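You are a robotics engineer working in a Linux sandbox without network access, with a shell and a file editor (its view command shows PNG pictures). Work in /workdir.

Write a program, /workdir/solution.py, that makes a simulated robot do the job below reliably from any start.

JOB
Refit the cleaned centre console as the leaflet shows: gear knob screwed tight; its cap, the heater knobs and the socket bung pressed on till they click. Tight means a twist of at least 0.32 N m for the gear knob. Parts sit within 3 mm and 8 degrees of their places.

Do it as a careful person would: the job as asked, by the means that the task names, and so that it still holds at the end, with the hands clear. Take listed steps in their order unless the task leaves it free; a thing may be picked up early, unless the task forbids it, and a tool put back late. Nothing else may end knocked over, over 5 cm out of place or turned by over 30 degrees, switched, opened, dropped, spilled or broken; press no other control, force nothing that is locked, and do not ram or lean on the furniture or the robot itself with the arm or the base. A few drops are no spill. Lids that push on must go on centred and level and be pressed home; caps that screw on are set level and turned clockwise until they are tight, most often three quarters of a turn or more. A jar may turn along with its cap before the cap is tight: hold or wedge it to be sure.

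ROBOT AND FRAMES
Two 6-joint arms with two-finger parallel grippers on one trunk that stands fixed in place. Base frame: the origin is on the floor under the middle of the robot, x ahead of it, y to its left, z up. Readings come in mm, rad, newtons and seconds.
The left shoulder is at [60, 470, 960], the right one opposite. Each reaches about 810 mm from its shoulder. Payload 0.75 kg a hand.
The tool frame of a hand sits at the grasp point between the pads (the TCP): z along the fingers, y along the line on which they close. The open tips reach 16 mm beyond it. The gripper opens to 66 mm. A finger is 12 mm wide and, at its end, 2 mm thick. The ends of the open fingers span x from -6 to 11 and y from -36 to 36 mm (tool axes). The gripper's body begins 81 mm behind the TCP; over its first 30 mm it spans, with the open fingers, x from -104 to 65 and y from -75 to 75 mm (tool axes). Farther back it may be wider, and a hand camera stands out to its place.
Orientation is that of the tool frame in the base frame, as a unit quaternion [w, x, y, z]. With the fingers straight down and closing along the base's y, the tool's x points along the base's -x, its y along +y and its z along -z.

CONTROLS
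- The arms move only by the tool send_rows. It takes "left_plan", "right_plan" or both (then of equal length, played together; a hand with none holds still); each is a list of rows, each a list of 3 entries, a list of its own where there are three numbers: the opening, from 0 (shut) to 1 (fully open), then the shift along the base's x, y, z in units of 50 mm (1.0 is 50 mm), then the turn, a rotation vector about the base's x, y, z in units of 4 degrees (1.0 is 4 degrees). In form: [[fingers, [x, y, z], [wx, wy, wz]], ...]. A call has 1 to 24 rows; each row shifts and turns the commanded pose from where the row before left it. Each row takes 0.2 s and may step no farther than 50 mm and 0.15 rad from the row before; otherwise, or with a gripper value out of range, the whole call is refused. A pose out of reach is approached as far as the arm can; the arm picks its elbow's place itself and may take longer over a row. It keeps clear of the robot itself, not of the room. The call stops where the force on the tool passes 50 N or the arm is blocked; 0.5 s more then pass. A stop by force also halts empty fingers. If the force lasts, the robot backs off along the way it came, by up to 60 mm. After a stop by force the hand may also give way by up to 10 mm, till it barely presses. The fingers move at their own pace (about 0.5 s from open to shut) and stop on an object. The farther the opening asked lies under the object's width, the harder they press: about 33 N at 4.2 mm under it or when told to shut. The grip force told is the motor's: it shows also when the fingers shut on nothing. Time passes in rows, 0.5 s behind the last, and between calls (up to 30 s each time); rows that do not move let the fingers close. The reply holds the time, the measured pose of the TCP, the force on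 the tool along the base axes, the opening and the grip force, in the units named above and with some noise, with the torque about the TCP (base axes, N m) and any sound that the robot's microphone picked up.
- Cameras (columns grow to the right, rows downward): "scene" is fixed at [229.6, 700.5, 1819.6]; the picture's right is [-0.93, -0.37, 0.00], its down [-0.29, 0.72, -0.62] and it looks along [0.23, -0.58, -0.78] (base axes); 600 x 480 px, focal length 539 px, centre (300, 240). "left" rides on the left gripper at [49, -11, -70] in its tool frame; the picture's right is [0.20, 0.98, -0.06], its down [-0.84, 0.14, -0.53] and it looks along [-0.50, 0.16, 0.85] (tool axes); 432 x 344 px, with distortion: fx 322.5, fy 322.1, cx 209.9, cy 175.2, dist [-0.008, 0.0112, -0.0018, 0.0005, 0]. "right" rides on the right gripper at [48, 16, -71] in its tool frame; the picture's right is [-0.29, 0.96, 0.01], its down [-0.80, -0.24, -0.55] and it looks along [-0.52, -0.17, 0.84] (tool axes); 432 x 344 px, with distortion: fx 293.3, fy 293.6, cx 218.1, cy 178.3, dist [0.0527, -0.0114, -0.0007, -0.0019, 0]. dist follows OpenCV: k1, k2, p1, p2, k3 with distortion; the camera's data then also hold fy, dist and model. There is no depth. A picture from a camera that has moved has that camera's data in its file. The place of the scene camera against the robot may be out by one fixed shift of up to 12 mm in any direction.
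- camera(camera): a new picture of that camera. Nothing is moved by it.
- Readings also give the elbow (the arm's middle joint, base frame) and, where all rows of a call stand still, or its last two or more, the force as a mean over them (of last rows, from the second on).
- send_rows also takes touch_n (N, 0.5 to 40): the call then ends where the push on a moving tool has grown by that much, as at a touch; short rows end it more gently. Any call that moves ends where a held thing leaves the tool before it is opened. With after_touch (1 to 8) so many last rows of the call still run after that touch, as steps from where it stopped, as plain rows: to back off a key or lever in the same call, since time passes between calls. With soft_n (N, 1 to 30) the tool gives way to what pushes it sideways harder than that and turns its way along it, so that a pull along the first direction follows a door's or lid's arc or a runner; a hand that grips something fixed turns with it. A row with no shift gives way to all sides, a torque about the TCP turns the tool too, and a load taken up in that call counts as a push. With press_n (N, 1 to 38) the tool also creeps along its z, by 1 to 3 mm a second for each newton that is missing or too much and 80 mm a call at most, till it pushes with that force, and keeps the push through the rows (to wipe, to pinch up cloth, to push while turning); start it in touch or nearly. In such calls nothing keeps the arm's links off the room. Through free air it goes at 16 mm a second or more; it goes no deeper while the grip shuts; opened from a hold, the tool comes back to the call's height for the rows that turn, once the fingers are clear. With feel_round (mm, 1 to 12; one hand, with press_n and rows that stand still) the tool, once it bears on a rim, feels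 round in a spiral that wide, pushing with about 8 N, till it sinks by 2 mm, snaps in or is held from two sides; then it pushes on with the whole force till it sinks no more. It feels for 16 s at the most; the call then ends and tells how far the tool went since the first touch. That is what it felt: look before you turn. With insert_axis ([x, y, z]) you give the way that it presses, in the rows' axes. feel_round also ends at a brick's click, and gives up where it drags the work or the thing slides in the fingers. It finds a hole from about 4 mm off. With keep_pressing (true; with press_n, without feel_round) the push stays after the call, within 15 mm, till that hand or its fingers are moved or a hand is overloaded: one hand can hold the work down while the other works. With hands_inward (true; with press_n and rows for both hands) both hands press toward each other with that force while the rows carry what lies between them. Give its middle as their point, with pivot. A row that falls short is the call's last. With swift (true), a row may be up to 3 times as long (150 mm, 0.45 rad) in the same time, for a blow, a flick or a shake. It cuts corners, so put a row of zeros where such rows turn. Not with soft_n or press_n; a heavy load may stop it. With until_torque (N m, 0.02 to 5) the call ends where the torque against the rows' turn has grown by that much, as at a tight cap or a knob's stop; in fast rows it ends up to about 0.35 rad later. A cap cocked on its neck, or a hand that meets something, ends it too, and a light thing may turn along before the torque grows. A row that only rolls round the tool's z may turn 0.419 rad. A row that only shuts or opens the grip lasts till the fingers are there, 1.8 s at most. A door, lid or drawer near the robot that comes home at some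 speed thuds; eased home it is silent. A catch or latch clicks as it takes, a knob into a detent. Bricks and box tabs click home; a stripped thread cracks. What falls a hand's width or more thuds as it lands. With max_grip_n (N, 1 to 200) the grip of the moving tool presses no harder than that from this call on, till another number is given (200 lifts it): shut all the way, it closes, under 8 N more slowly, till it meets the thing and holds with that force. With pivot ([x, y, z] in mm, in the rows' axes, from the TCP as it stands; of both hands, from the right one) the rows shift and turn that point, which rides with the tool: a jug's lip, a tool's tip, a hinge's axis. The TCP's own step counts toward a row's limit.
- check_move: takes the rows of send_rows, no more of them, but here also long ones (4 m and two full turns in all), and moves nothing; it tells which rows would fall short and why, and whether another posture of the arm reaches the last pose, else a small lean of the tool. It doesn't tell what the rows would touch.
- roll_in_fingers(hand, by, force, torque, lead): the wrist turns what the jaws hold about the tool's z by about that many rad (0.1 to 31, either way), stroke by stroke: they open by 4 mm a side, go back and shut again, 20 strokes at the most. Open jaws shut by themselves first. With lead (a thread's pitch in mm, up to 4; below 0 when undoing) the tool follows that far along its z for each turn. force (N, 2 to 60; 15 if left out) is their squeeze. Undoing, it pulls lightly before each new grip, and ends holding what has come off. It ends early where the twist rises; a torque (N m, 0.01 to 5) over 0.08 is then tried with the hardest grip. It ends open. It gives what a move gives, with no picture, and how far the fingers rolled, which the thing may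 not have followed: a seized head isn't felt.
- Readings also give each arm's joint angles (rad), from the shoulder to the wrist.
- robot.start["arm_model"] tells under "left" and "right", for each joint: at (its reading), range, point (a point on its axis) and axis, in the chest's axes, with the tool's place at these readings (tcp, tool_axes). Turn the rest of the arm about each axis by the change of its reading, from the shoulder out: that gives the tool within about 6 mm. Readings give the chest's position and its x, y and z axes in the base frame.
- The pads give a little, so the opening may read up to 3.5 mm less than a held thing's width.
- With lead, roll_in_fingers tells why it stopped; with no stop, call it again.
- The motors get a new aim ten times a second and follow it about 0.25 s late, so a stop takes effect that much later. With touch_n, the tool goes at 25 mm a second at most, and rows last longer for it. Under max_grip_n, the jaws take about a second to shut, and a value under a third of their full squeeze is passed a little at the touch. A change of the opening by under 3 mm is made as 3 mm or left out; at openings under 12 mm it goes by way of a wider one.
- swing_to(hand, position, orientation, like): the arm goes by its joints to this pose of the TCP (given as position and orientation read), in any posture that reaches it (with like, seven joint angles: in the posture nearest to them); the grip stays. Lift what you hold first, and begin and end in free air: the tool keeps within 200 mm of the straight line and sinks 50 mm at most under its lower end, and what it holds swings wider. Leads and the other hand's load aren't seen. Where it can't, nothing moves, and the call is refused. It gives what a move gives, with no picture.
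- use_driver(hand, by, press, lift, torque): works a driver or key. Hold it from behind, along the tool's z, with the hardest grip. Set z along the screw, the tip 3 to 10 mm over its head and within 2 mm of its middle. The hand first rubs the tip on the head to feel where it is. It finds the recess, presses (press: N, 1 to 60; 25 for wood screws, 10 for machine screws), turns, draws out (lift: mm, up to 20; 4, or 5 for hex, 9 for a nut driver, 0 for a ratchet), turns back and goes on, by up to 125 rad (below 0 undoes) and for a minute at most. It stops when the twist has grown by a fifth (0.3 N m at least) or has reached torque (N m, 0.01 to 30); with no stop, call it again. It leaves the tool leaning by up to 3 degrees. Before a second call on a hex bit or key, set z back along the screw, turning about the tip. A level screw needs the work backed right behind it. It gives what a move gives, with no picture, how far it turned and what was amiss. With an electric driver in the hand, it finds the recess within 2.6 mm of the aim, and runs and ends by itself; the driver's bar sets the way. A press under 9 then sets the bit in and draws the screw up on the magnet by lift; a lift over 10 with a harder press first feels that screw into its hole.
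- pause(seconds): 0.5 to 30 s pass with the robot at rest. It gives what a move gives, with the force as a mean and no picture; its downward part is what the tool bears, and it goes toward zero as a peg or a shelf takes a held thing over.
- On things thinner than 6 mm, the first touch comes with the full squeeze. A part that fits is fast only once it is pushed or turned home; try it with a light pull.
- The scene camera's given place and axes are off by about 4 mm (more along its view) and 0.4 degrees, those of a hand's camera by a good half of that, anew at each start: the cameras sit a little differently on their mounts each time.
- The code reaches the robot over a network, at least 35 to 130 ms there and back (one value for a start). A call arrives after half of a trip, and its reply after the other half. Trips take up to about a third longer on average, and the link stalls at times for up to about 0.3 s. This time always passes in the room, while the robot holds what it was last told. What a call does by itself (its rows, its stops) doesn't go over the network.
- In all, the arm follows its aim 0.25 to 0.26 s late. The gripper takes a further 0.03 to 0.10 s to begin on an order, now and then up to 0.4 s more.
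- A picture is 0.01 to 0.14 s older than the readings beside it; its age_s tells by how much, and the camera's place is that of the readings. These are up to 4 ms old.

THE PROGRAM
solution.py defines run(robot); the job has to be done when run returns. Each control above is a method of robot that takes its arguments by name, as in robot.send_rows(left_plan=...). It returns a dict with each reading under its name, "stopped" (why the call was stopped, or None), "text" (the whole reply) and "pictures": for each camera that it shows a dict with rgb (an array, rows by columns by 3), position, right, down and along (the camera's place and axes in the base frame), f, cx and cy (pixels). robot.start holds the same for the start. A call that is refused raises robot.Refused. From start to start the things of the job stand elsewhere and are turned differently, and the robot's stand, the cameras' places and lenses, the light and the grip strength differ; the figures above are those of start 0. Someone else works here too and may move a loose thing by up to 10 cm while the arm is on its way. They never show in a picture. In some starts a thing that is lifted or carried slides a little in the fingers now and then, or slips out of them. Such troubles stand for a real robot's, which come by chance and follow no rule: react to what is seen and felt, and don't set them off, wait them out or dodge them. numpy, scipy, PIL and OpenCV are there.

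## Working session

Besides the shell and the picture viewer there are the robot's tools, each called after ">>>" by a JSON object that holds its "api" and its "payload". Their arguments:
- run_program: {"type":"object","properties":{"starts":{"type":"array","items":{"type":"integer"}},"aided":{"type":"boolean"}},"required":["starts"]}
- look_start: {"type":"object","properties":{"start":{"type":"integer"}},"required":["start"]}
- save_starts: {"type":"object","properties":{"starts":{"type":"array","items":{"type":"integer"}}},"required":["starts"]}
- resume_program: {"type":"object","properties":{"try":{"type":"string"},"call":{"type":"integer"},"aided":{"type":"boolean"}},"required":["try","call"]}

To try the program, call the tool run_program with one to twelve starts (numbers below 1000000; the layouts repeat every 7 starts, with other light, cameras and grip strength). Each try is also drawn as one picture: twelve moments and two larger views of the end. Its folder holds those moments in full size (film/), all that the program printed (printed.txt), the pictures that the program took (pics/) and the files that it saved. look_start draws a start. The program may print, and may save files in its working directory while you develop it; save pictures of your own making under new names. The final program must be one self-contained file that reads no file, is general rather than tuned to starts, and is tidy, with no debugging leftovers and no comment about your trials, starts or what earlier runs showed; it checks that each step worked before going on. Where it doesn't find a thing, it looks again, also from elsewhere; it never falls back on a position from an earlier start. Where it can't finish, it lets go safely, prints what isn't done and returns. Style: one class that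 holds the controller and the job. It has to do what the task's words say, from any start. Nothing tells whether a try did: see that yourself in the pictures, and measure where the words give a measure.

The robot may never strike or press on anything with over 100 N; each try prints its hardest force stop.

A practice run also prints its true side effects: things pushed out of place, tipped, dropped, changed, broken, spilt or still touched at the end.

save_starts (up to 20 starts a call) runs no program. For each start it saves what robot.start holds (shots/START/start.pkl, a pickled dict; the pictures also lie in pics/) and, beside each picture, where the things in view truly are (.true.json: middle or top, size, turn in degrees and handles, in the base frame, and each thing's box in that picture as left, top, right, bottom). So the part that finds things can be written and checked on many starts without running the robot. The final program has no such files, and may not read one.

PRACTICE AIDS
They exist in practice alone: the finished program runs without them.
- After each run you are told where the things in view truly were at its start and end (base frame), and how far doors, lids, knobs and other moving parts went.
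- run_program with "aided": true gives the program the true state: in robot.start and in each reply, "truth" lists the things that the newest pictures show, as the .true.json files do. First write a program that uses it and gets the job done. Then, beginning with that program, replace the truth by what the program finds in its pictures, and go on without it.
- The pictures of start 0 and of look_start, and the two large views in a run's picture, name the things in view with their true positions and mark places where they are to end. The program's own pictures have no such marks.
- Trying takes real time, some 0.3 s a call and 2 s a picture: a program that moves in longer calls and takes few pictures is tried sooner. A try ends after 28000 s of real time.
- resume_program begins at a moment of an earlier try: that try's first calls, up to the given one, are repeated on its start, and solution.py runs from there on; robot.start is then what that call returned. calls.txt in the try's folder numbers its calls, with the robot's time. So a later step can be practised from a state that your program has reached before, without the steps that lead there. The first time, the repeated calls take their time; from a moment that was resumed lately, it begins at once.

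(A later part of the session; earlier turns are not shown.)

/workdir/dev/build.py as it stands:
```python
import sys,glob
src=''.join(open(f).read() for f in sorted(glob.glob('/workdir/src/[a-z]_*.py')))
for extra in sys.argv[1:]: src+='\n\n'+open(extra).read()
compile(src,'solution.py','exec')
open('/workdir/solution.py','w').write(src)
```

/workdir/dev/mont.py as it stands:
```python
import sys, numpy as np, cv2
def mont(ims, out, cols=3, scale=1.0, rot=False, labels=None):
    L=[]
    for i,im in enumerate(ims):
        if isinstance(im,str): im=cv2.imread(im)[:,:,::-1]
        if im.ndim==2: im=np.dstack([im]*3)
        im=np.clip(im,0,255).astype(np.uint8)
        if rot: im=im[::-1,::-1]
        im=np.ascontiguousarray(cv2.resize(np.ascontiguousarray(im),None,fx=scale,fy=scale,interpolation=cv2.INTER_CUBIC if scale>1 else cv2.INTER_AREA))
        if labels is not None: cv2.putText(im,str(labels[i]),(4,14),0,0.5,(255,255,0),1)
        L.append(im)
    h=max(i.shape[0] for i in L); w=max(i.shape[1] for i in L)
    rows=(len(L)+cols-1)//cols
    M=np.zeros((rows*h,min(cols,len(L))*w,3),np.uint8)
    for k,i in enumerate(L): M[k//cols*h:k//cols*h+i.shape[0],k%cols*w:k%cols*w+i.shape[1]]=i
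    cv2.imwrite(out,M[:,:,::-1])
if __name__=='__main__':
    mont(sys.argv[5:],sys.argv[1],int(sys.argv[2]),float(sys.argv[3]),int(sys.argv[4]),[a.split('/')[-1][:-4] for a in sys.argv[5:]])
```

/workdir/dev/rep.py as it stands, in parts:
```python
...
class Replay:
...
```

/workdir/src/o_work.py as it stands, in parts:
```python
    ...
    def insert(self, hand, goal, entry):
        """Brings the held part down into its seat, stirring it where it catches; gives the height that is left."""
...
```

```bash
cd /workdir && cat src/m_plan.py src/n_survey.py
```

```text
    # ------------------------------------------------------------ choosing grips

    def grip(self, kind, heading, lean):
        """A way to hold a part: where the fingers bear on it and the tool's pose, in the part's frame, and their gaps."""
        width = kind.widths[round(heading / (90 * DEG) + 1) % len(kind.widths)] * self.scale
        held, loose, firm = (width - 13, width - 29, width + 4) if kind.hollow else (width - 1, min(width + 13, FULL_GAP), 0)
        rise = kind.bite if kind.hollow else 5 * np.sin(lean) + kind.bite * np.cos(lean)
        contact = turn_z(heading) @ shift(z=kind.tips * self.scale + rise)
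        return Record(contact=contact, pose=contact @ leaning_tool((0, 0, 0), 0, lean) @ shift(-3, 0, kind.bite - 16),
                      held=held, loose=loose, firm=firm, heading=heading, lean=lean)

    def strain(self, hand, poses, balls, blocks):
        """How awkward some poses of the tool are; infinite if one is out of reach or in something's way."""
        angles = []
        for pose in poses:
            angles.append(self.angles_for(hand, pose))
            if np.any(angles[-1] < LOWEST_ANGLES) or np.any(angles[-1] > HIGHEST_ANGLES):
                return np.inf
        room = min(self.room(pose, balls, blocks) for pose in poses)
        if room < 0:
            return np.inf
        _, _, elbow, twist, pitch, roll = min(angles, key=lambda a: a[2])
        return (6 * np.exp(-room / 3) + 2 * np.exp((LOWEST_ANGLES[2] - elbow) / 0.12) + 3 * np.exp(-pitch / 0.25)
                + 0.2 * twist ** 2 + 0.1 * roll ** 2)

    def plan(self, part, start, end, entry=0.0, limit=np.inf):
        """The easiest way, cheaper than a limit, for one hand to bring a part from one pose to another; a round part may be turned."""
        kind, blocks = part.kind, self.obstacles([part])
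        count = 24 if len(kind.widths) == 1 else 4
        barred = np.where(kind.round | np.eye(count, dtype=bool), 0, np.inf)
        best = Record(cost=limit, hand=None)
        for lean, hand in itertools.product(np.arange(0, 49, 4) * DEG, self.arms):
            if 4 * lean ** 2 > best.cost:
                break
            if max(norm((pose[:3, 3] - SHOULDERS[hand])[:2]) for pose in (start, end)) > UPPER_ARM + FOREARM + 220 * np.sin(lean) + 20:
                continue
            grips = [self.grip(kind, 2 * np.pi * n / count, lean) for n in range(count)]
            taking, leaving = np.zeros((2, count))
            for n, grip in enumerate(grips):
                balls, first, last = gripper_balls(grip.loose), start @ grip.pose, end @ grip.pose
                taking[n] = self.strain(hand, [shift(z=4) @ first, first @ shift(z=-20), first @ shift(z=-45)], balls, blocks)
                leaving[n] = self.strain(hand, [shift(z=4) @ last, shift(z=entry + 12) @ last, last @ shift(z=-30)], balls, blocks)
            costs = 4 * lean ** 2 + taking[:, None] + leaving + barred
            take, leave = np.unravel_index(costs.argmin(), costs.shape)
            if costs.min() < best.cost:
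                best = Record(cost=costs.min(), hand=hand, grip=grips[take], entry=entry,
                              end=end @ turn_z(grips[leave].heading - grips[take].heading))
        return best

    def resting_spots(self, part):
        """Free spots of the bench, well apart, that are nearest to both hands."""
        spots = grid((450, 0, self.table), (250, 300), 10)
        spots = spots[block_distances(self.obstacles([part]), spots + UP) > norm(part.kind.half) * self.scale + 20]
        spots = spots[depth_inside(self.ground, spots) > norm(part.kind.half) * self.scale + 10]
        chosen = []
        for spot in sorted(spots, key=lambda spot: max(norm(spot - shoulder) for shoulder in SHOULDERS.values())):
            if all(norm(spot - other) > 35 for other in chosen):
                chosen.append(spot)
        return chosen[:6]

    def route(self, part):
        """A part's next move: to its seat, or to a spot where it can be taken anew, mostly by the other hand."""
        seat, entry = self.on_console(*part.seat), part.kind.entry * self.scale
        best = self.plan(part, part.pose, seat, entry)
        limit = best.cost - 2.5
        turns = [0] if part.kind.round else range(-60, 61, 20)
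        for spot, turn in itertools.product(self.resting_spots(part) if limit > 1 else [], turns):
            rest = shift(*spot) @ turn_z(yaw_of(seat) + turn * DEG)
            second = self.plan(part, rest, seat, entry, limit)
            first = self.plan(part, part.pose, rest, 0, limit - second.cost) if second.hand else second
            if first.hand:
                best, limit = first, first.cost + second.cost
        if not best.hand:
            raise RuntimeError(f"no hand can take the {part.name} where it lies")
        return best

    # ------------------------------------------------------------ finding things

    def viewpoint(self, hand, point, distance, turn=0, lean=-15):
        """A pose from which a hand's camera looks at a point, as steeply as the arm's reach allows."""
        balls, blocks, eye = gripper_balls(FULL_GAP), self.obstacles(), self.mount(hand)[:3, 3]
        for extra, lean in itertools.product((0, 60, 150, 300), range(lean, 46, 3)):
            pose = leaning_tool((0, 0, 0), bearing(hand, point) + turn * DEG, lean * DEG)
            pose[:3, 3] = point - carry(pose, eye + unit([20, 0, 0] - eye) * (distance + extra))
            if self.reaches(hand, pose) and self.room(pose, balls, blocks) > 20:
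                return pose
        return None

    def look_at(self, hand, point, distance, **how):
        pose = self.viewpoint(hand, point, distance, **how)
        if pose is not None:
            self.travel(hand, pose)
        return self.look(hand)

    def overviews(self, first):
        """The given view and then, one by one, views of the bench's middle from both hands."""
        yield first
        for y, (hand, shoulder) in itertools.product((0.4, 0.1), SHOULDERS.items()):
            self.travel(hand, leaning_tool((340, y * shoulder[1], 1070), -np.sign(shoulder[1]) * 1.7 * y, 5 * DEG))
            yield self.look(hand)

    def find_console(self, first):
        """Sets the first estimate of the console's place and of the scale."""
        places = grid(BENCH_MIDDLE + CONSOLE_HEIGHT * UP, (180, 300), 7)
        for view in self.overviews(first):
            for yaw in (-90, 90):
                fits = []
                for size in (0.94, 1.0, 1.06):
                    outline, rests = scaled(console_outline, size), [turn_z((yaw + turn) * DEG) for turn in range(-44, 45, 4)]
                    fits += [(fit_edges(view, outline, inverse(view.pose) @ pose, spread(40, 40, 40, 1, 1, 3), (8, 5, 3, 2)), size)
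                             for pose in best_places([view], outline, rests, places, 3, 2)]
                fit, size = max(fits, key=lambda item: item[0].count * item[0].support)
                if fit.support > 0.62 and fit.seen > 0.4:
                    pose, gain = settled(view, view.pose @ fit.pose @ shift(z=-CONSOLE_HEIGHT * size), BENCH_MIDDLE[2])
                    self.first_estimate[30:] = *pose[:3, 3] + CONSOLE_HEIGHT * size * gain * UP, yaw_of(pose), size * gain
                    self.estimate = self.first_estimate.copy()
                    return
        raise RuntimeError("the console was not found")

    def calibrate(self, hand):
        """Looks at the console from several postures, which tells how the arm's readings are off."""
        end = min((-1, 1), key=lambda side: norm(self.on_console(100 * side)[:3, 3] - SHOULDERS[hand]))
        count = 0
        for x, distance, turn, lean, gap in ((130, 230, 0, 0, 66), (150, 150, 50, 0, 44), (150, 150, -50, 0, 66),
                                             (90, 230, 0, 25, 34), (110, 200, 25, 10, 66), (110, 200, -25, 10, 66)):
            self.arms[hand].gap = gap
            count += self.sight_console(self.look_at(hand, self.on_console(end * x)[:3, 3], distance, turn=turn, lean=lean))
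            if count == 4:
                break
        self.arms[hand].gap = FULL_GAP
        if count < 3:
            raise RuntimeError(f"the {hand} hand's camera could not measure the console")

    def place_scene_camera(self, view):
        """Corrects the scene camera's pose so that it sees the console where the hands measured it."""
        fit = best_fit(view, scaled(console_outline, self.scale), [inverse(view.pose) @ self.on_console()],
                       spread(15, 15, 15, 0.5, 0.5, 0.7), 22)
        if fit.support > 0.6:
            view.pose = self.on_console() @ inverse(fit.pose)

    def find_leaflet(self, first):
        """The leaflet's pose and scale; from then on the hands keep clear of it."""
        places = grid(self.on_console(0, 0, -CONSOLE_HEIGHT)[:3, 3] + [250, 0, 0], (230, 330), 7)
        rests = [turn_z(yaw * DEG) @ LEAFLET_SLOPE for yaw in range(-134, -45, 4)]
        for view in self.overviews(first):
            fit = max((fit_edges(view, rigid(LEAFLET_EDGES), inverse(view.pose) @ pose, spread(30, 30, 30, 1.5, 3, 2), (8, 6, 4, 2))
                       for pose in best_places([view], rigid(LEAFLET_EDGES), rests, places, 3, 4)), key=lambda f: f.count)
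            if fit.support > 0.6 and fit.seen > 0.4:
                pose, size = settled(view, view.pose @ fit.pose, self.table)
                for up in range(0, int(LEAFLET_HEIGHT * size), 25):
                    foot = shift(*carry(pose, (0, up, 0))) @ turn_z(yaw_of(pose))
                    self.fixtures.append(block(foot @ shift(y=30), (LEAFLET_HALF * size + 3, 30), foot[2, 3] + 20))
                self.screens.append(carry(pose, LEAFLET_EDGES[:, :3] * size))
                return pose, size
        raise RuntimeError("the leaflet was not found")

    def nearer_hands(self, point):
        return sorted(self.arms, key=lambda hand: norm(point - SHOULDERS[hand]))

    def read_leaflet(self, leaflet, size):
        """The colours that the leaflet's view from above shows in the switch holes."""
        middle = shift(*PLAN_MIDDLE * size)
        point, doubt = (leaflet @ middle)[:3, 3], adjoint(middle) @ spread(15, 15, 15, 2, 2, 2) @ adjoint(middle).T
        faces = size * np.array([oblong(x, y, 0, 2.9, 3.5, 0, 1)[:, :3] for x, y in PLAN_SWITCHES])
        for hand, (distance, turn) in itertools.product(self.nearer_hands(point), ((170, 0), (220, -15), (280, 15))):
            view = self.look_at(hand, point, distance, turn=turn, lean=21)
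            poses = [inverse(view.pose) @ leaflet @ shift(z=depth) for depth in (0, -10, 10, -20, 20)]
            fit = best_fit(view, scaled(rigid(PLAN_EDGES), size), poses, doubt, 60, 4)
            pixels = project(view, carry(fit.pose, faces))
            if fit.support > 0.65 and usable(view, pixels).all():
                return np.median(sample(view.rgb, pixels), axis=1)
        raise RuntimeError("the leaflet could not be read")

    def bench_places(self, pitch):
        """Points of the bench round the console where nothing is known to stand."""
        places = carry(self.on_console(z=-CONSOLE_HEIGHT), grid((0, 40, 0), (560, 300), pitch))
        reach = np.min([norm((places - shoulder)[:, :2], axis=1) for shoulder in SHOULDERS.values()], axis=0)
        return places[(reach < 790) & (places[:, 0] > 220) & (block_distances(self.obstacles(), places + UP) > 8 + pitch / 2)]

    def scan(self, hand, point, distance=300, **how):
        """A look at the bench round a point, without the console and the leaflet; notes where it shows bare bench."""
        view = self.look_at(hand, point, distance, **how)
        view.range = 560
        body = RIM_EDGES[:, :3] * self.scale
        for screen in self.screens + [carry(self.on_console(), np.vstack([body, body - CONSOLE_HEIGHT * self.scale * UP]))]:
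            blot(view, view.free, carry(inverse(view.pose), screen), 2)
        red, green, blue = np.moveaxis(view.soft / self.grey(hand), 2, 0)
        places, bare = self.bench_places(10), (green > 0.5) & (green > 0.88 * np.maximum(red, blue))
        self.ground = np.vstack([self.ground, places[margins(view, places, [bare])[0] > 10]])
        return view

    def candidates(self, views, kind, places, count):
        """The likeliest poses of a kind of part among some places, each with its score and colour."""
        outline, doubt = part_outline(kind, self.scale), doubt_of(kind, spread(4, 4, 1.5, 0.3, 0.3, 8))
        rests = [turn_z(yaw_of(self.on_console()) + turn * DEG) for turn in ([0] if kind.round else np.arange(-82.5, 90, 15))]
        for pose in best_places(views, outline, rests, places, 2, count):
            fits = [(view, fit_edges(view, outline, inverse(view.pose) @ pose, doubt, (4, 3, 2))) for view in views]
            weights = np.array([fit.seen * (fit.seen > 0.5) * (300 / norm(fit.pose[:3, 3])) ** 2 for _, fit in fits])
            supports = weights * [fit.support for _, fit in fits]
            view, fit = fits[supports.argmax()]
            pose = view.pose @ fit.pose
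            yield Record(kind=kind, pose=shift(*pose[:3, 3]) @ turn_z(yaw_of(pose)), score=supports.sum() / (weights.sum() + 0.08),
                         colour=self.colour(view, kind, fit.pose))

    def identify(self, views, least):
        """Finds lost parts in some views."""
        bench, found = self.bench_places(3.5), []
        bench = bench[depth_inside(self.ground, bench) > -5]
        for kind in KINDS:
            count = sum(part.lost and part.kind is kind for part in self.parts)
            places = bench[busy(views, bench + kind.height * UP, kind.half.max() + 8)] if count else []
            if len(places):
                found += self.candidates(views, kind, places, 2 * count + 6)
        for thing in sorted(found, key=lambda thing: -thing.score):
            for part in self.parts:
                if (part.lost and part.kind is thing.kind and thing.score > least and self.looks_like(part, thing.colour)
                        and not self.clashes(part, thing.pose)):
                    part.pose, part.lost = thing.pose, False
                    part.colour = thing.colour if part.colour is None else part.colour

    def search_bench(self):
        """Looks over the whole bench round the console, then again from other sides, till no part is missing."""
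        views = []
        for turn, least in ((0, 0.6), (30, 0.5)):
            for hand in self.arms:
                unseen = np.array([place for place in self.bench_places(35) if self.nearer_hands(place)[0] == hand])
                while len(unseen):
                    distances = norm(unseen[:, None] - unseen, axis=2)
                    best = np.maximum(120 - distances, 0).sum(1).argmax()
                    views.append(self.scan(hand, unseen[best], turn=turn))
                    unseen = unseen[(margins(views[-1], unseen + 15 * UP, [True])[0] < 15) & (distances[best] > 60)]
            self.identify(views, least)
            if not any(part.lost for part in self.parts):
                return

    def search(self, part):
        """Looks for a part that is not where it was: near by at first, then everywhere."""
        point, views = np.array([*part.pose[:2, 3], self.table]), []
        hand = self.nearer_hands(point)[0]
        for offsets in ([(0, 0)], [(0, 70), (70, 0), (0, -70), (-70, 0)]):
            views += [self.scan(hand, point + (x, y, 0)) for x, y in offsets]
            self.identify(views, 0.6)
            if not part.lost:
                return
        self.search_bench()
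        if part.lost:
            raise RuntimeError(f"the {part.name} was not found")

    def survey(self):
        """Calibrates the arms, finds all parts and reads where the switches go."""
        for hand in self.arms:
            self.park(hand)
        overview = make_view(self.robot.camera(camera="scene")["pictures"]["scene"])
        self.find_console(overview)
        for hand in self.arms:
            self.calibrate(hand)
        self.place_scene_camera(overview)
        wanted = self.read_leaflet(*self.find_leaflet(overview))
        self.parts = [Record(step=step, name=kind.name, kind=kind, seat=seat, pose=self.on_console(), colour=None, lost=True,
                             fitted=False) for step, parts in enumerate(STEPS) for kind, *seat in parts]
        self.search_bench()
        switches = self.parts[:len(wanted)]
        if any(switch.lost for switch in switches):
            raise RuntimeError("not all switches were found")
        for name, hole, index in zip(COLOUR_NAMES, colour_order(wanted), colour_order([switch.colour for switch in switches])):
            self.parts[hole] = switches[index]
            switches[index].name, switches[index].seat[:2] = name + " switch", SWITCH_HOLES[hole]
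```

```bash
cd /workdir && cat src/o_work.py; cat dev/dbg.py dev/ed.py dev/sm.py dev/rep.py
```

```text
    # ------------------------------------------------------------ handling parts

    def standoff(self, hand, pose):
        """A pose behind a grip, with room for the open fingers, from which the camera sees the part well."""
        back, balls, blocks = pose @ shift(12, 0, -48), gripper_balls(FULL_GAP), self.obstacles()
        poses = [self.raised(hand, back, back[2, 3] + lift) for lift in (0, 10, 20, 40, 70)]
        return next((pose for pose in poses if self.room(pose, balls, blocks) > 12), poses[-1])

    def pick(self, part, move):
        """Takes a part and lifts it; tells whether it is in the hand."""
        hand, grip, arm, planned = move.hand, move.grip, self.arms[move.hand], part.pose
        arm.gap = FULL_GAP
        if not self.travel(hand, self.standoff(hand, part.pose @ grip.pose)):
            return False
        part.lost = not self.measure(self.look(hand), part, spread(8, 8, 1, 0.4, 0.4, 6), 40)
        if part.lost or norm(as_step(inverse(planned) @ part.pose) * [1, 1, 1, 60, 60, 60]) > 12:
            return False
        arm.gap, goal = grip.loose, part.pose @ grip.pose
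        if not (self.glide(hand, goal @ shift(z=-20 - part.kind.bite)) and self.creep(hand, goal, goal[:3, 2])):
            self.let_go(hand)
            return False
        self.close_on(hand, part, grip)
        if self.glide(hand, self.raised(hand, self.tool(hand), goal[2, 3] + 20)) and self.check_hold(hand):
            return True
        self.glide(hand, goal)
        self.let_go(hand)
        return False

    def close_on(self, hand, part, grip):
        """Shuts the fingers, which centre the part and set it square between them."""
        arm = self.arms[hand]
        self.set_gap(hand, grip.firm)
        contact = inverse(grip.pose) @ grip.contact
        off = as_step(inverse(self.tool(hand) @ contact) @ part.pose @ grip.contact) * [1, 0, 1, 0, 1, len(part.kind.widths) == 1]
        arm.part, arm.grip, arm.hold = part, grip, contact @ as_pose(off) @ inverse(grip.contact)

    def let_go(self, hand):
        """Stops pushing, frees the part and draws the fingers back."""
        arm = self.arms[hand]
        self.glide(hand, self.tool(hand), learn=0, press=1)
        pose = self.tool(hand)
        if arm.part:
            arm.part.pose = pose @ arm.hold
            self.set_gap(hand, arm.grip.loose if arm.part.kind.hollow else max(arm.grip.loose, self.gap(hand) + 10))
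            arm.part = None
        self.glide(hand, pose @ shift(z=-40))
        arm.gap = FULL_GAP
        self.glide(hand, self.standoff(hand, pose), pace=5)

    def sink(self, hand, goal, point, entry):
        """Lowers the tool, slowly at the entry and at the end, till it is there or held up; gives the height that is left."""
        left, aside = self.miss(hand, goal, -UP, point)
        stalled = 0
        while left > -1 and stalled < 6 and self.readings[hand + "_force"][2] < 11:
            length = 8 if 10 < left < entry - 6 else 3.5
            if not self.nudge(hand, -UP, length, -0.5 * aside * (norm(aside) > (0.5 if left > entry - 2 else 1.5))):
                break
            before, (left, aside) = left, self.miss(hand, goal, -UP, point)
            stalled = stalled + length if before - left < 0.25 * length else 0
        return left

    def insert(self, hand, goal, entry):
        """Brings the held part down into its seat, stirring it where it catches; gives the height that is left."""
        foot = self.arms[hand].hold[:3, 3]
        self.creep(hand, shift(z=entry + 2.5) @ goal, -UP, foot)
        left = self.sink(hand, goal, foot, entry)
        for radius in (1.5, 2.5, 3.5, 4.5):
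            if left < 2.2 or not entry:
                break
            stir = [self.swung(hand, -UP, point) for point in circle(0, 0, 0, radius, 8)[:, :3]]
            self.send(hand, stir + [self.arms[hand].command])
            before, left = left, self.miss(hand, goal, -UP, foot)[0]
            if before - left > 1.5:
                left = self.sink(hand, goal, foot, left + 4)
        return left

    def press_home(self, hand, kind):
        """Presses down harder and harder till it clicks, or lightly if it is not meant to."""
        rest = self.arms[hand].command
        for force in range(0, 37 if kind.fit == "click" else 9, 4):
            if "snap" in self.sounds or self.readings[hand + "_force"][2] > 36 or not self.lean_on(hand, rest, force):
                break

    def press_with_tips(self, hand, part, grip):
        """Presses on the middle of a part, or on the rim of an open one, with the shut fingers."""
        top = carry(part.pose, part.kind.height * self.scale * UP)
        if part.kind.solids[-1].corners[-1, 1] < part.kind.height:
            top = min(carry(part.pose, part.kind.face * self.scale), key=lambda point: norm(point - SHOULDERS[hand]))
        corner = (8 if grip.lean else 3, 0, 16)
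        goal = leaning_tool(top, bearing(hand, top), grip.lean) @ shift(*-np.array(corner))
        self.set_gap(hand, 0)
        self.travel(hand, self.raised(hand, goal, goal[2, 3] + 15))
        self.creep(hand, shift(z=3) @ goal, -UP, corner)
        self.sink(hand, shift(z=-part.kind.entry - 5) @ goal, corner, 0)
        self.press_home(hand, part.kind)
        self.let_go(hand)

    def inspect(self, hand, part):
        """Looks where a part that was let go has come to rest; gives its height over its seat, if it is square to that."""
        view = self.look(hand)
        self.sight_console(view)
        seat = self.on_console(*part.seat)
        seat = seat @ turn_z(yaw_of(inverse(seat) @ part.pose) * part.kind.round)
        outline = part_outline(part.kind, self.scale, True)
        home = fit_edges(view, outline, inverse(view.pose) @ seat, doubt_of(part.kind, spread(0.6, 0.6, 1.2, 0.7, 0.7, 1.5)))
        poses = [inverse(view.pose) @ part.pose @ as_pose([0, 0, 0, x, y, 0]) for x in (0, -0.2, 0.2) for y in (0, -0.2, 0.2)]
        other = best_fit(view, outline, poses, doubt_of(part.kind, spread(3, 3, 5, 8, 8, 6)), 40, 4)
        fit = other if other.support > home.support + 0.1 else home
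        part.pose, part.lost = view.pose @ fit.pose, fit.support < 0.5
        off = as_step(inverse(seat) @ part.pose)
        return off[2] if not part.lost and norm(off[:2]) < 5 and norm(off[3:]) < 7 * DEG else np.inf

    def see_home(self, hand, part, grip):
        """Checks a part that was let go on its seat, and presses it down if it stands proud; tells whether it is home."""
        for presses in range(3):
            proud = self.inspect(hand, part)
            if "snap" in self.sounds and proud < 5 or part.kind.fit != "click" and proud < 2.5:
                return True
            if proud > part.kind.entry + 3 or presses == 2:
                return False
            self.press_with_tips(hand, part, grip)

    def put(self, part, move):
        """Takes the held part to the end of its move and leaves it there; tells whether it is fitted."""
        hand, arm = move.hand, self.arms[move.hand]
        relative = inverse(self.on_console()) @ move.end

        def above(height):
            return shift(z=height) @ self.on_console() @ relative @ inverse(arm.hold)

        self.sounds = ""
        self.travel(hand, self.raised(hand, above(move.entry + 25), 0))
        for _ in range(3):
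            view = self.holds(hand) and self.glide(hand, above(move.entry + 12)) and self.check_hold(hand)
            if not view:
                self.let_go(hand)
                part.lost = True
                return False
            self.sight_console(view)
            left = self.insert(hand, above(0), move.entry)
            if left < max(2.2, move.entry - 4) or not move.entry:
                break
        if not move.entry:
            self.let_go(hand)
            part.pose = move.end
            return False
        if part.kind.fit == "screw":
            return self.screw(hand, part)
        if part.kind.fit == "click" and left < move.entry - 2:
            self.press_home(hand, part.kind)
        self.let_go(hand)
        return self.see_home(hand, part, move.grip)

    # ------------------------------------------------------------ screwing

    def orbit(self, hand, pose, axis, direction):
        """Poses of the tool round an upright axis, 5 degrees apart, for as far as the arm goes with ease."""
        balls, blocks, poses = gripper_balls(FULL_GAP), self.fixtures, [pose]
        step = shift(*axis) @ turn_z(direction * 5 * DEG) @ shift(*-axis)
        while len(poses) < 25 and self.strain(hand, [step @ poses[-1]], balls, blocks) < 2.2:
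            poses.append(step @ poses[-1])
        return poses

    def screw(self, hand, knob):
        """Turns the held gear knob clockwise, stroke by stroke, till it is tight."""
        arm, axis = self.arms[hand], self.on_console(LEVER_X)[:3, 3]
        grips = [self.grip(knob.kind, bearing(hand, axis), lean * DEG) for lean in range(0, 45, 4)]
        middle = max(grips, key=lambda grip: min(len(self.orbit(hand, shift(*knob.pose[:3, 3]) @ grip.pose, axis, 1)), 13))
        for _ in range(60):
            axis = carry(self.tool(hand) @ arm.hold, arm.grip.contact[:3, 3])
            upright = shift(*axis) @ turn_z(yaw_of(self.tool(hand) @ arm.hold)) @ shift(*-arm.grip.contact[:3, 3])
            path = self.orbit(hand, upright @ inverse(arm.hold), axis, -1)
            turned = self.follow(hand, [self.angles_for(hand, pose) for pose in path[1:]], learn=0, press=4, until_torque=TIGHT)
            knob.pose = shift(*carry(self.tool(hand) @ arm.hold, arm.grip.contact[:3, 3]) - arm.grip.contact[:3, 3])
            if not turned:
                break
            self.glide(hand, self.tool(hand), learn=0)
            self.set_gap(hand, FULL_GAP)
            axis, pose = knob.pose[:3, 3], knob.pose @ middle.pose
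            path = self.orbit(hand, pose, axis, -1)[12::-1] + self.orbit(hand, pose, axis, 1)[1:13]
            first = np.argmin([norm(as_step(inverse(self.tool(hand)) @ pose)[3:]) for pose in path])
            self.follow(hand, [self.angles_for(hand, pose) for pose in path[first:][-24:]], learn=0.4)
            if not self.measure(self.look(hand), knob, spread(2, 2, 0.6, 0.4, 0.4, 0), 14):
                self.let_go(hand)
                knob.lost = True
                return False
            knob.pose = shift(*knob.pose[:3, 3])
            grip = self.grip(knob.kind, middle.heading + yaw_of(path[-1] @ inverse(pose)), middle.lean)
            self.creep(hand, knob.pose @ grip.pose, -UP, (3, 0, 3), within=1.2)
            self.close_on(hand, knob, grip)
        self.let_go(hand)
        knob.seat = (LEVER_X, 0, (knob.pose[2, 3] - self.estimate[32]) / self.scale)
        self.parts[-1].seat = (LEVER_X, 0, knob.seat[2] + 40)
        return self.inspect(hand, knob) < 3

    # ------------------------------------------------------------ the job

    def fit_part(self, part):
        """Brings a part to its seat, with a few more tries where something goes wrong."""
        for _ in range(7):
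            if part.lost:
                self.search(part)
            move = self.route(part)
            if self.pick(part, move) and self.put(part, move):
                part.fitted = True
                return
        raise RuntimeError(f"the {part.name} would not go home")

    def refit(self):
        """Does the leaflet's steps in their order, as far as they can be done."""
        try:
            self.survey()
            for part in self.parts:
                self.fit_part(part)
        except (RuntimeError, self.robot.Refused) as reason:
            left = [part.name for part in self.parts if not part.fitted] or ["all parts"]
            print(f"Stopped because {reason}. Not fitted: {', '.join(left)}.")
        for hand in self.arms:
            self.park(hand)


def run(robot):
    ConsoleFitter(robot).refit()
import pickle, time, traceback, sys
np.set_printoptions(precision=1, suppress=True, linewidth=200)
TRACE = []
def say(*a): TRACE.append(' '.join(str(x) for x in a))
class Tap:
    """records all calls for replay"""
    def __init__(s, robot): s.r = robot; s.start = robot.start; s.Refused = robot.Refused; s.log = [('start', {}, robot.start)]
    def __getattr__(s, name):
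        def call(**kw):
            assert len(s.log) < 1900
            rep = getattr(s.r, name)(**kw); s.log.append((name, kw, rep))
            if name != 'camera' and (rep['stopped'] or rep.get('heard')): say('      !', len(s.log) - 1, rep['stopped'], rep.get('heard'))
            return rep
        return call
def overlay(view, fits, name, scale=1.5):
    im = np.ascontiguousarray(cv2.resize((255 * (view.rgb / 255) ** .7).astype('u1'), None, fx=scale, fy=scale, interpolation=cv2.INTER_CUBIC))
    for f in fits:
        if not f.count: continue
        for u, c in zip(project(view, carry(f.pose, f.edges[:, :3])), f.on_edge):
            cv2.circle(im, tuple(np.int32(((u + .5) * scale - .5) * 16).tolist()), 16, (0, 255, 0) if c > .5 else (255, 0, 0), -1, 16, 4)
    cv2.imwrite(name + '.jpg', im[::-1, ::-1, ::-1])
def st6(T): return as_step(T) / [1, 1, 1, DEG, DEG, DEG]
STATES = {}; FITS = []
def keep(J): STATES[len(J.robot.log) - 1] = pickle.dumps({k: v for k, v in vars(J).items() if k not in ('robot', 'readings')} | {'readings': {k: v for k, v in J.readings.items() if k != 'pictures'}})
def restore(J, folder, n):
    vars(J).update(pickle.loads(pickle.load(open(f'/workdir/runs/{folder}/states.pkl', 'rb'))[n]))
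    for p in J.parts: p.kind = [k for k in KINDS if k.name == p.kind.name][0]
_fe = fit_edges
def fit_edges(view, *a, **k):
    f = _fe(view, *a, **k); FITS.append((view, f)); del FITS[:-12]; return f
def hook(name):
    def deco(fn):
        orig = getattr(ConsoleFitter, name); setattr(ConsoleFitter, name, lambda J, *a, **k: fn(J, lambda: orig(J, *a, **k), *a, **k))
    return deco
N = lambda J: len(J.robot.log) - 1
def truth_of(J, part, pose):
    T = [t for n, k, r in J.robot.log[-1:] for t in r.get('truth', []) if t['name'] == {'gaiter': 'gear gaiter', 'collar': 'gaiter collar'}.get(part.name, part.name)]
    C = [t for n, k, r in J.robot.log for t in r.get('truth', []) if t['name'] == 'centre console']
    if not T or not C: return ''
    t = min(T, key=lambda t: norm(t['centre'] - pose[:3, 3])); c = C[-1]
    W = J.on_console() @ inverse(shift(*c['centre'][:2], c['foot_top_z'][0] + 45 * c['size'][0] / 400) @ turn_z(c['yaw'] * DEG))
    return 'TRUE-est %s tilt %s' % (carry(W, t['centre']) - carry(pose, UP * part.kind.height * J.scale / 2), t['tilt'])
def shown(J, tag):
    if not FITS: return ''
    v, f = max(FITS, key=lambda vf: vf[1].support); overlay(v, [f], 'o%04d%s' % (N(J), tag)); return ' '.join('%.2f' % f.support for v, f in FITS[-5:]) + ' seen %.2f' % f.seen
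@hook('survey')
def _(J, go):
    t = time.time(); go(); say('survey', N(J), J.estimate[30:33], 'k %.3f' % J.scale, '%.0fs' % (time.time() - t))
    for p in J.parts: say('  ', p.name, p.lost, p.pose[:3, 3], '%.0f' % (yaw_of(p.pose) / DEG), None if p.colour is None else (p.colour * 100).astype(int))
@hook('candidates')
def _(J, go, views, kind, places, count):
    r = list(go()); say('    cand', len(views), kind.name, len(places), ' '.join('%.2f' % t.score for t in sorted(r, key=lambda t: -t.score)[:count // 2 - 1])); return r
@hook('fit_part')
def _(J, go, part): keep(J); say('PART', part.name, N(J), 'clock', J.readings['clock']); return go()
@hook('screw')
def _(J, go, *a): keep(J); say('  screw', N(J)); return go()
@hook('search')
def _(J, go, part):
    keep(J); say('  SEARCH', N(J), part.pose[:3, 3]); go(); say('  found', N(J), part.pose[:3, 3], 'tilt %.0f' % (lean_of(part.pose) / DEG))
@hook('route')
def _(J, go, part):
    t = time.time(); m = go(); say('  route', N(J), m.hand, 'lean %.0f cost %.1f' % (m.grip.lean / DEG, m.cost), 'entry %.1f' % m.entry, m.end[:3, 3], '%.1fs' % (time.time() - t)); return m
@hook('measure')
def _(J, go, view, part, *a, **k):
    keep(J); FITS.clear(); b = part.pose; r = go(); say('    measure', N(J), r, st6(inverse(b) @ part.pose), shown(J, 'm'), truth_of(J, part, part.pose)); return r
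@hook('check_hold')
def _(J, go, h):
    keep(J); FITS.clear(); arm = J.arms[h]; b = arm.hold; r = go(); c = arm.grip.contact
    say('    hold', N(J), bool(r), st6(inverse(b @ c) @ arm.hold @ c), shown(J, 'h'), 'gap %.1f/%.1f' % (J.gap(h), arm.grip.held), truth_of(J, arm.part, J.tool(h) @ arm.hold)); return r
@hook('sight_console')
def _(J, go, view):
    FITS.clear(); b = inverse(J.on_console()) @ J.tool(view.hand); r = go(); f = max((f for v, f in FITS), key=lambda f: f.count)
    say('    console', N(J), r, (inverse(J.on_console()) @ J.tool(view.hand) - b)[:3, 3], 'sup %.2f n %d' % (f.support, f.count), 'SLID' * bool(r and J.sightings[-1].slide > 1)); FITS.clear(); return r
@hook('inspect')
def _(J, go, h, part):
    keep(J); r = go(); say('    inspect', N(J), '%.1f' % r, (inverse(J.on_console(*part.seat)) @ part.pose)[:3, 3], 'lean %.0f' % (lean_of(part.pose) / DEG), shown(J, 'i'), truth_of(J, part, part.pose)); return r
@hook('creep')
def _(J, go, h, goal, way, point=(0, 0, 12), **k):
    n = N(J); r = go(); a, s = J.miss(h, goal, way, point); say('    creep', N(J), r, N(J) - n, '%.1f' % a, s); return r
@hook('sink')
def _(J, go, h, goal, point, *a, **k):
    n = N(J); r = go(); a, s = J.miss(h, goal, -UP, point); say('    sink', N(J), N(J) - n, 'left %.1f' % a, s[:2], np.round(J.readings[h + '_force'])); return r
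@hook('insert')
def _(J, go, *a): r = go(); say('    insert', N(J), 'left %.1f' % r); return r
@hook('press_home')
def _(J, go, h, *a): z = J.tool(h)[2, 3]; r = go(); say('    press', N(J), r, 'dz %.1f' % (J.tool(h)[2, 3] - z), np.round(J.readings[h + '_force'])); return r
@hook('follow')
def _(J, go, h, path, *a, **k):
    b = J.tool(h); r = go()
    if 'until_torque' in k: say('    turn', N(J), r, '%.0f' % (yaw_of(J.tool(h) @ inverse(b)) / DEG), (inverse(J.on_console(LEVER_X)) @ J.tool(h) @ J.arms[h].hold)[:3, 3] / J.scale, np.round(J.readings[h + '_force']), J.readings[h + '_ft_torque'], J.gap(h)); keep(J)
    return r
def main(J, robot): J.refit()
def run(robot):
    robot = Tap(robot); fresh = 'left' in robot.start['pictures'] and 'right' in robot.start['pictures']
    J = ConsoleFitter(robot) if fresh else object.__new__(ConsoleFitter); J.robot = robot; t = time.time()
    try: main(J, robot)
    except Exception: traceback.print_exc(file=sys.stdout)
    print('real %.0fs' % (time.time() - t))
    pickle.dump(robot.log, open('log.pkl', 'wb')); pickle.dump(STATES, open('states.pkl', 'wb')); open('trace.txt', 'w').write('\n'.join(TRACE) + '\n')
def sub(f,a,b):
    f='/workdir/'+f; s=open(f).read(); assert s.count(a)==1,(f,a,s.count(a)); open(f,'w').write(s.replace(a,b))
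def cut(f,a,b,new):
    """replace from the start of a up to the start of b"""
    f='/workdir/'+f; s=open(f).read(); assert s.count(a)==1,(f,a,s.count(a)); i=s.index(a); j=s.index(b,i+1) if b else len(s); open(f,'w').write(s[:i]+new+s[j:])
"""one line per part from a trace"""
import sys,re
for f in sys.argv[1:]:
    print('==',f); line=''
    for l in open(f'/workdir/runs/{f}/trace.txt'):
        w=l.split()
        if not w: continue
        sup=[float(x) for x in re.findall(r'(?<= )[01]\.\d\d(?= )',l.split('seen')[0])] or [0]
        tilt=re.search(r'tilt (\d+)',l); tilt='/t'+tilt[1] if tilt and int(tilt[1])>3 else ''
        if w[0]=='survey': line+=' '+l.strip()
        if w[0]=='PART': print(line); line=' '.join(w[1:-2])+':'
        if w[0]=='route': line+=' %s%s/%s%s'%(w[2][0].upper(),w[4],w[6],'' if float(w[8]) else '(rest)')
        if w[0]=='measure' and 'screw' not in line: line+=' m%02d'%(100*max(sup))+('!'+w[1] if w[2]!='True' else '')+tilt
        if w[0]=='measure' and 'screw' in line and w[2]!='True': line+=' m!'+w[1]
        if w[0]=='hold':
            v=[float(x) for x in l.split('[')[1].split(']')[0].split()]; big=max(map(abs,v))
            line+=' h%02d'%(100*max(sup))+('~%.0f'%big if big>2 else '')+('!'+w[1] if w[2]!='True' else '')+tilt
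        if w[0]=='console':
            v=[float(x) for x in l.split('[')[1].split(']')[0].split()]; d=sum(x*x for x in v)**.5
            line+=(' c!' if w[2]!='True' else ' c%.0f'%d if d>1.5 else '')
        if w[0]=='creep' and w[2]!='True': line+=' creep!'+w[1]
        if w[0]=='sink': line+=' s%.0f'%float(w[4])
        if w[0]=='press': line+=' P'+l.split()[-1].strip('.]')
        if w[0]=='inspect': line+=' i%s(%02d)'%(w[2],100*max(sup))+('@'+w[1] if float(w[2])>2.5 else '')+tilt
        if w[0]=='SEARCH': line+=' SEARCH'+w[1]
        if w[0]=='screw': line+=' screw'+w[1]+' '
        if w[0]=='turn': line+='.'
        if w[0]=='NOTE': line+=' '+' '.join(w[1:])
        if w[0]=='!': line+=' snap' if l.strip().endswith('None snap') else ' <'+' '.join(w[1:])[:90].replace('stopped in row','').replace(' hand)',')')+'>'
    print(line)
"""helpers to go through a recorded try offline"""
import sys,pickle,time,glob
sys.path[:0]=['/workdir','/workdir/dev']
from solution import *
import solution as S
from mont import mont
from lib import draw, gn
class Replay:
    def __init__(s,folder):
        s.folder=folder; s.log=pickle.load(open(f'/workdir/runs/{folder}/log.pkl','rb')); s.states=pickle.load(open(f'/workdir/runs/{folder}/states.pkl','rb'))
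        s.trace=open(f'/workdir/runs/{folder}/trace.txt').read().split('\n')
    def at(s,n,after=False):
        """the controller as kept last before (or first after) call n, with the readings of call n"""
        J=object.__new__(ConsoleFitter); ks=sorted(s.states)
        k=min([k for k in ks if k>=n] or ks[-1:]) if after else max([k for k in ks if k<=n] or ks[:1])
        vars(J).update(pickle.loads(s.states[k]))
        for p in J.parts: p.kind=[k for k in KINDS if k.name==p.kind.name][0]
        for _,_,r in s.log[max(0,n-8):n+1]: J.readings.update(r)
        J.robot=Record(log=s.log[:n+1],camera=lambda camera: s.log[n][2]); return J
    def view(s,n,after=False):
        J=s.at(n,after); return J,J.look(s.log[n][1]['camera'])
class Player:
    def __init__(s,log,n): s.all=log; s.log=log[:n+1]
    def __getattr__(s,name):
        def call(**kw):
            e=s.all[len(s.log)]; assert e[0]==name,(len(s.log),e[0],name); s.log.append(e); return e[2]
        return call
```

```bash
cd /workdir && rm -f o0*.jpg && python dev/sm.py 020_start0 020_start1 && grep -h -B1 "press " runs/020_start0/trace.txt | head -20; head -16 runs/020_start1/trace.txt; nproc
```

```text
== 020_start0
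 c12 c5 survey 77 [547.2 -68.8 789.8] k 1.077 143s
yellow switch 77: L32/3.7 m93 h99 h98 s13 s1 i0.1(99)
blue switch 108: L20/2.7 m91 h99 h93 s0 i0.1(92)
red switch 139: L12/2.0 m98 h99 h98 s2 i-0.2(91)
white switch 170: L0/0.3(rest) m98 h97 h97~4 c! s1 R24/2.6 m91 h90 h81 s13 s1 i1.0(99)
green switch 237: L0/0.3(rest) m84 h97 h99 c! s1 R16/1.9 m93 h98 h85 s0 i0.6(93)
orange switch 294: L4/0.2(rest) m98!297 SEARCH297 L4/0.2(rest) m91 h98 h97 c! s1 R4/1.7 m93 h99 h88 s0 i0.8(98)
socket bung 355: L40/4.0 m86 h84 h84 s4 snap P10 i0.2(86)
heater knob 392: L20/1.2 m91 h87 h87 s1 snap P15 i0.4(95)
heater knob 431: L4/0.6 m94 h86 h78 s12 s2 snap P19 i0.8(95)
cup liner 468: R16/2.5 m86 h82 h73 s0 i0.4(90)
cup liner 504: R0/1.2 m81 h70 h60 s-0 i-0.1(79)
coin holder 542: R4/1.5 m73 h71 h75 c! s1 i-1.7(87)
gaiter 574: R28/1.8 m83 h78 h82 s-0 i-0.4(84)
collar 624: L36/3.5 m88 h68 h74 s0 i0.2(76)
gear knob 656: R32/1.9 m87 h72 h76~4/t4 s0 screw681 ........................ <871  16 (right): the torque grew by the amount asked; the commanded pos>. i-0.8(77)
knob cap 876: R28/2.5 m90 h82 h73 s1 snap P15 i0.0(92)
== 020_start1
 c! c! c33 c7 c12 survey 83 [ 509.  -120.1  774.1] k 0.981 152s
yellow switch 83: L28/3.7 m94 h99 h86 s12 s-0 i0.8(98)
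blue switch 118: R16/2.4 m76 h99 h95 s2 i-0.0(96)
red switch 153: L16/3.3 m96 h100 h89 s0 i0.9(92)
white switch 187: L0/0.4(rest) m87 h100 h99 c! s1 R8/1.7 m90 h99 h96 s13 s0 i0.7(99)
green switch 248: R12/2.5 m87 h99 h92 s0 i0.5(96)
orange switch 276: R0/1.8 m87 h100 h96 s12 s2 i-0.2(98)
socket bung 309: L8/1.3 m89 h87 h86 s12 s5 snap P22 c5 i0.9(94)
heater knob 354: L16/1.4 m89 h73 h87 c! s11 s1 snap P28 i-0.3(91)
heater knob 397: L4/0.7 m87 h88 h77 s1 snap P30 i0.4(89)
cup liner 434: R4/1.5 m85 h77 h67 s32 i30.9(77)@466 s-1 P6 c4 i19.0(57)@493/t9 s-3 P7 c24 i0.1(56)
cup liner 523: R0/1.3 m81 h79 h63 s33 h56 creep!563 s32 s30 i30.7(68)@577 s36 P7 i19.1(69)@595/t5 s38 P13 i11.4(71)@612/t4 R0/1.2 m67/t4 h56 h59/t4 c! s21 i16.9(68)@648/t5 s42 P10 c3 i13.8(65)@662 s41 P15 i7.2(73)@681/t4 R0/1.3 m68/t4 h55 h48/t5 c! s14 s5 c3 i0.1(73)
coin holder 719: R4/1.5 m70 h74 h73 c! s-1 i-1.2(96)
gaiter 752: R8/0.4 m90 h90 h89 s0 i-0.4(82)
collar 788: L40/3.9 m77 h82~3 h82 s-1 i0.0(73)
gear knob 825: R40/3.0 m83 h66 h76 s-0 screw849 .................... <997  9 (right): the torque grew by the amount asked; the commanded pose>. i-0.4(80)
knob cap 1002: R28/2.9 m88 h63~2 h79 s2 P36 i1.3(83) s12 snap P16 i0.2(89)
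      ! 387 None snap
    press 387 None dz -2.7 [-8.  3. 10.]
--
      ! 426 None snap
    press 426 None dz -1.2 [ 1. -1. 15.]
--
      ! 463 None snap
    press 463 None dz -1.0 [-2.  2. 19.]
--
      ! 909 None snap
    press 909 None dz -1.4 [ 8.  5. 15.]
    console 6 False [0. 0. 0.] sup 0.51 n 290 
    console 8 False [0. 0. 0.] sup 0.33 n 46 
    console 11 True [32.8 -4.   4.6] sup 0.70 n 383 
    console 13 True [ 7.2 -0.  -1.6] sup 0.90 n 346 
    console 15 True [0.2 0.1 0.2] sup 0.91 n 303 
    console 17 True [-0.1  0.3  0.1] sup 0.95 n 625 
    console 21 True [-11.3   4.7  -1.1] sup 0.96 n 349 
    console 23 True [ 0.1 -0.8 -0. ] sup 0.97 n 253 
    console 25 True [-0.1 -0.3 -0. ] sup 0.98 n 163 
    console 27 True [ 0.   0.1 -0. ] sup 0.97 n 396 
    cand 25 switch 15649 0.91 0.88 0.86 0.85 0.84 0.84 0.67 0.63
    cand 25 socket bung 14883 0.72 0.46 0.43
    cand 25 heater knob 18581 0.85 0.84 0.50 0.49
    cand 25 coin holder 33836 0.67 0.52 0.44
    cand 25 cup liner 26929 0.78 0.76 0.35 0.30
    cand 25 gaiter 32267 0.84 0.30 0.28
2
```

```bash
cd /workdir && python dev/build.py dev/dbg.py && cat > tmp/tq.py <<'E'
import sys; sys.path.insert(0,'dev')
from rep import *
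np.set_printoptions(precision=2)
for f in ('020_start0','020_start1'):
    R=Replay(f); out=[]
    for n,(name,kw,r) in enumerate(R.log):
        if 'until_torque' in kw:
            h='left' if 'left_plan' in kw else 'right'
            m=Rotation.from_quat(np.roll(r[h+'_orientation'],-1)).as_matrix()
            t=np.array(r[h+'_ft_torque']); out.append('%s %.0f z%.2f t%.2f'%(h[0],np.degrees(np.arccos(-m[2,2])),t[2],-t@m[:,2]))
    print(f,' | '.join(out))
E
python tmp/tq.py
```

```text
020_start0 r 29 z0.17 t0.08 | r 45 z0.18 t0.61 | r 44 z0.17 t0.24 | r 45 z0.16 t0.19 | r 45 z0.21 t0.45 | r 45 z0.18 t0.23 | r 44 z0.19 t0.22 | r 45 z0.14 t0.47 | r 44 z0.12 t0.27 | r 44 z0.19 t0.24 | r 44 z0.16 t0.27 | r 44 z0.15 t0.37 | r 44 z0.18 t0.23 | r 44 z0.21 t0.51 | r 44 z0.19 t0.19 | r 44 z0.16 t0.54 | r 44 z0.16 t0.68 | r 44 z0.21 t0.61 | r 45 z0.13 t0.12 | r 44 z0.20 t0.33 | r 44 z0.16 t0.37 | r 44 z0.08 t0.40 | r 44 z0.17 t0.62 | r 44 z0.17 t0.07 | r 43 z-0.92 t-0.35
020_start1 r 43 z0.19 t-0.24 | r 4 z0.14 t0.14 | r 4 z0.16 t0.14 | r 4 z0.13 t0.12 | r 4 z0.13 t0.13 | r 4 z0.13 t0.16 | r 4 z0.13 t0.14 | r 4 z0.16 t0.14 | r 4 z0.16 t0.12 | r 4 z0.11 t0.11 | r 4 z0.15 t0.13 | r 4 z0.14 t0.14 | r 4 z0.16 t0.16 | r 4 z0.15 t0.15 | r 4 z0.12 t0.15 | r 4 z0.14 t0.14 | r 4 z0.13 t0.14 | r 4 z0.15 t0.13 | r 4 z0.09 t0.09 | r 4 z0.06 t0.07 | r 3 z-0.65 t-0.66
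```

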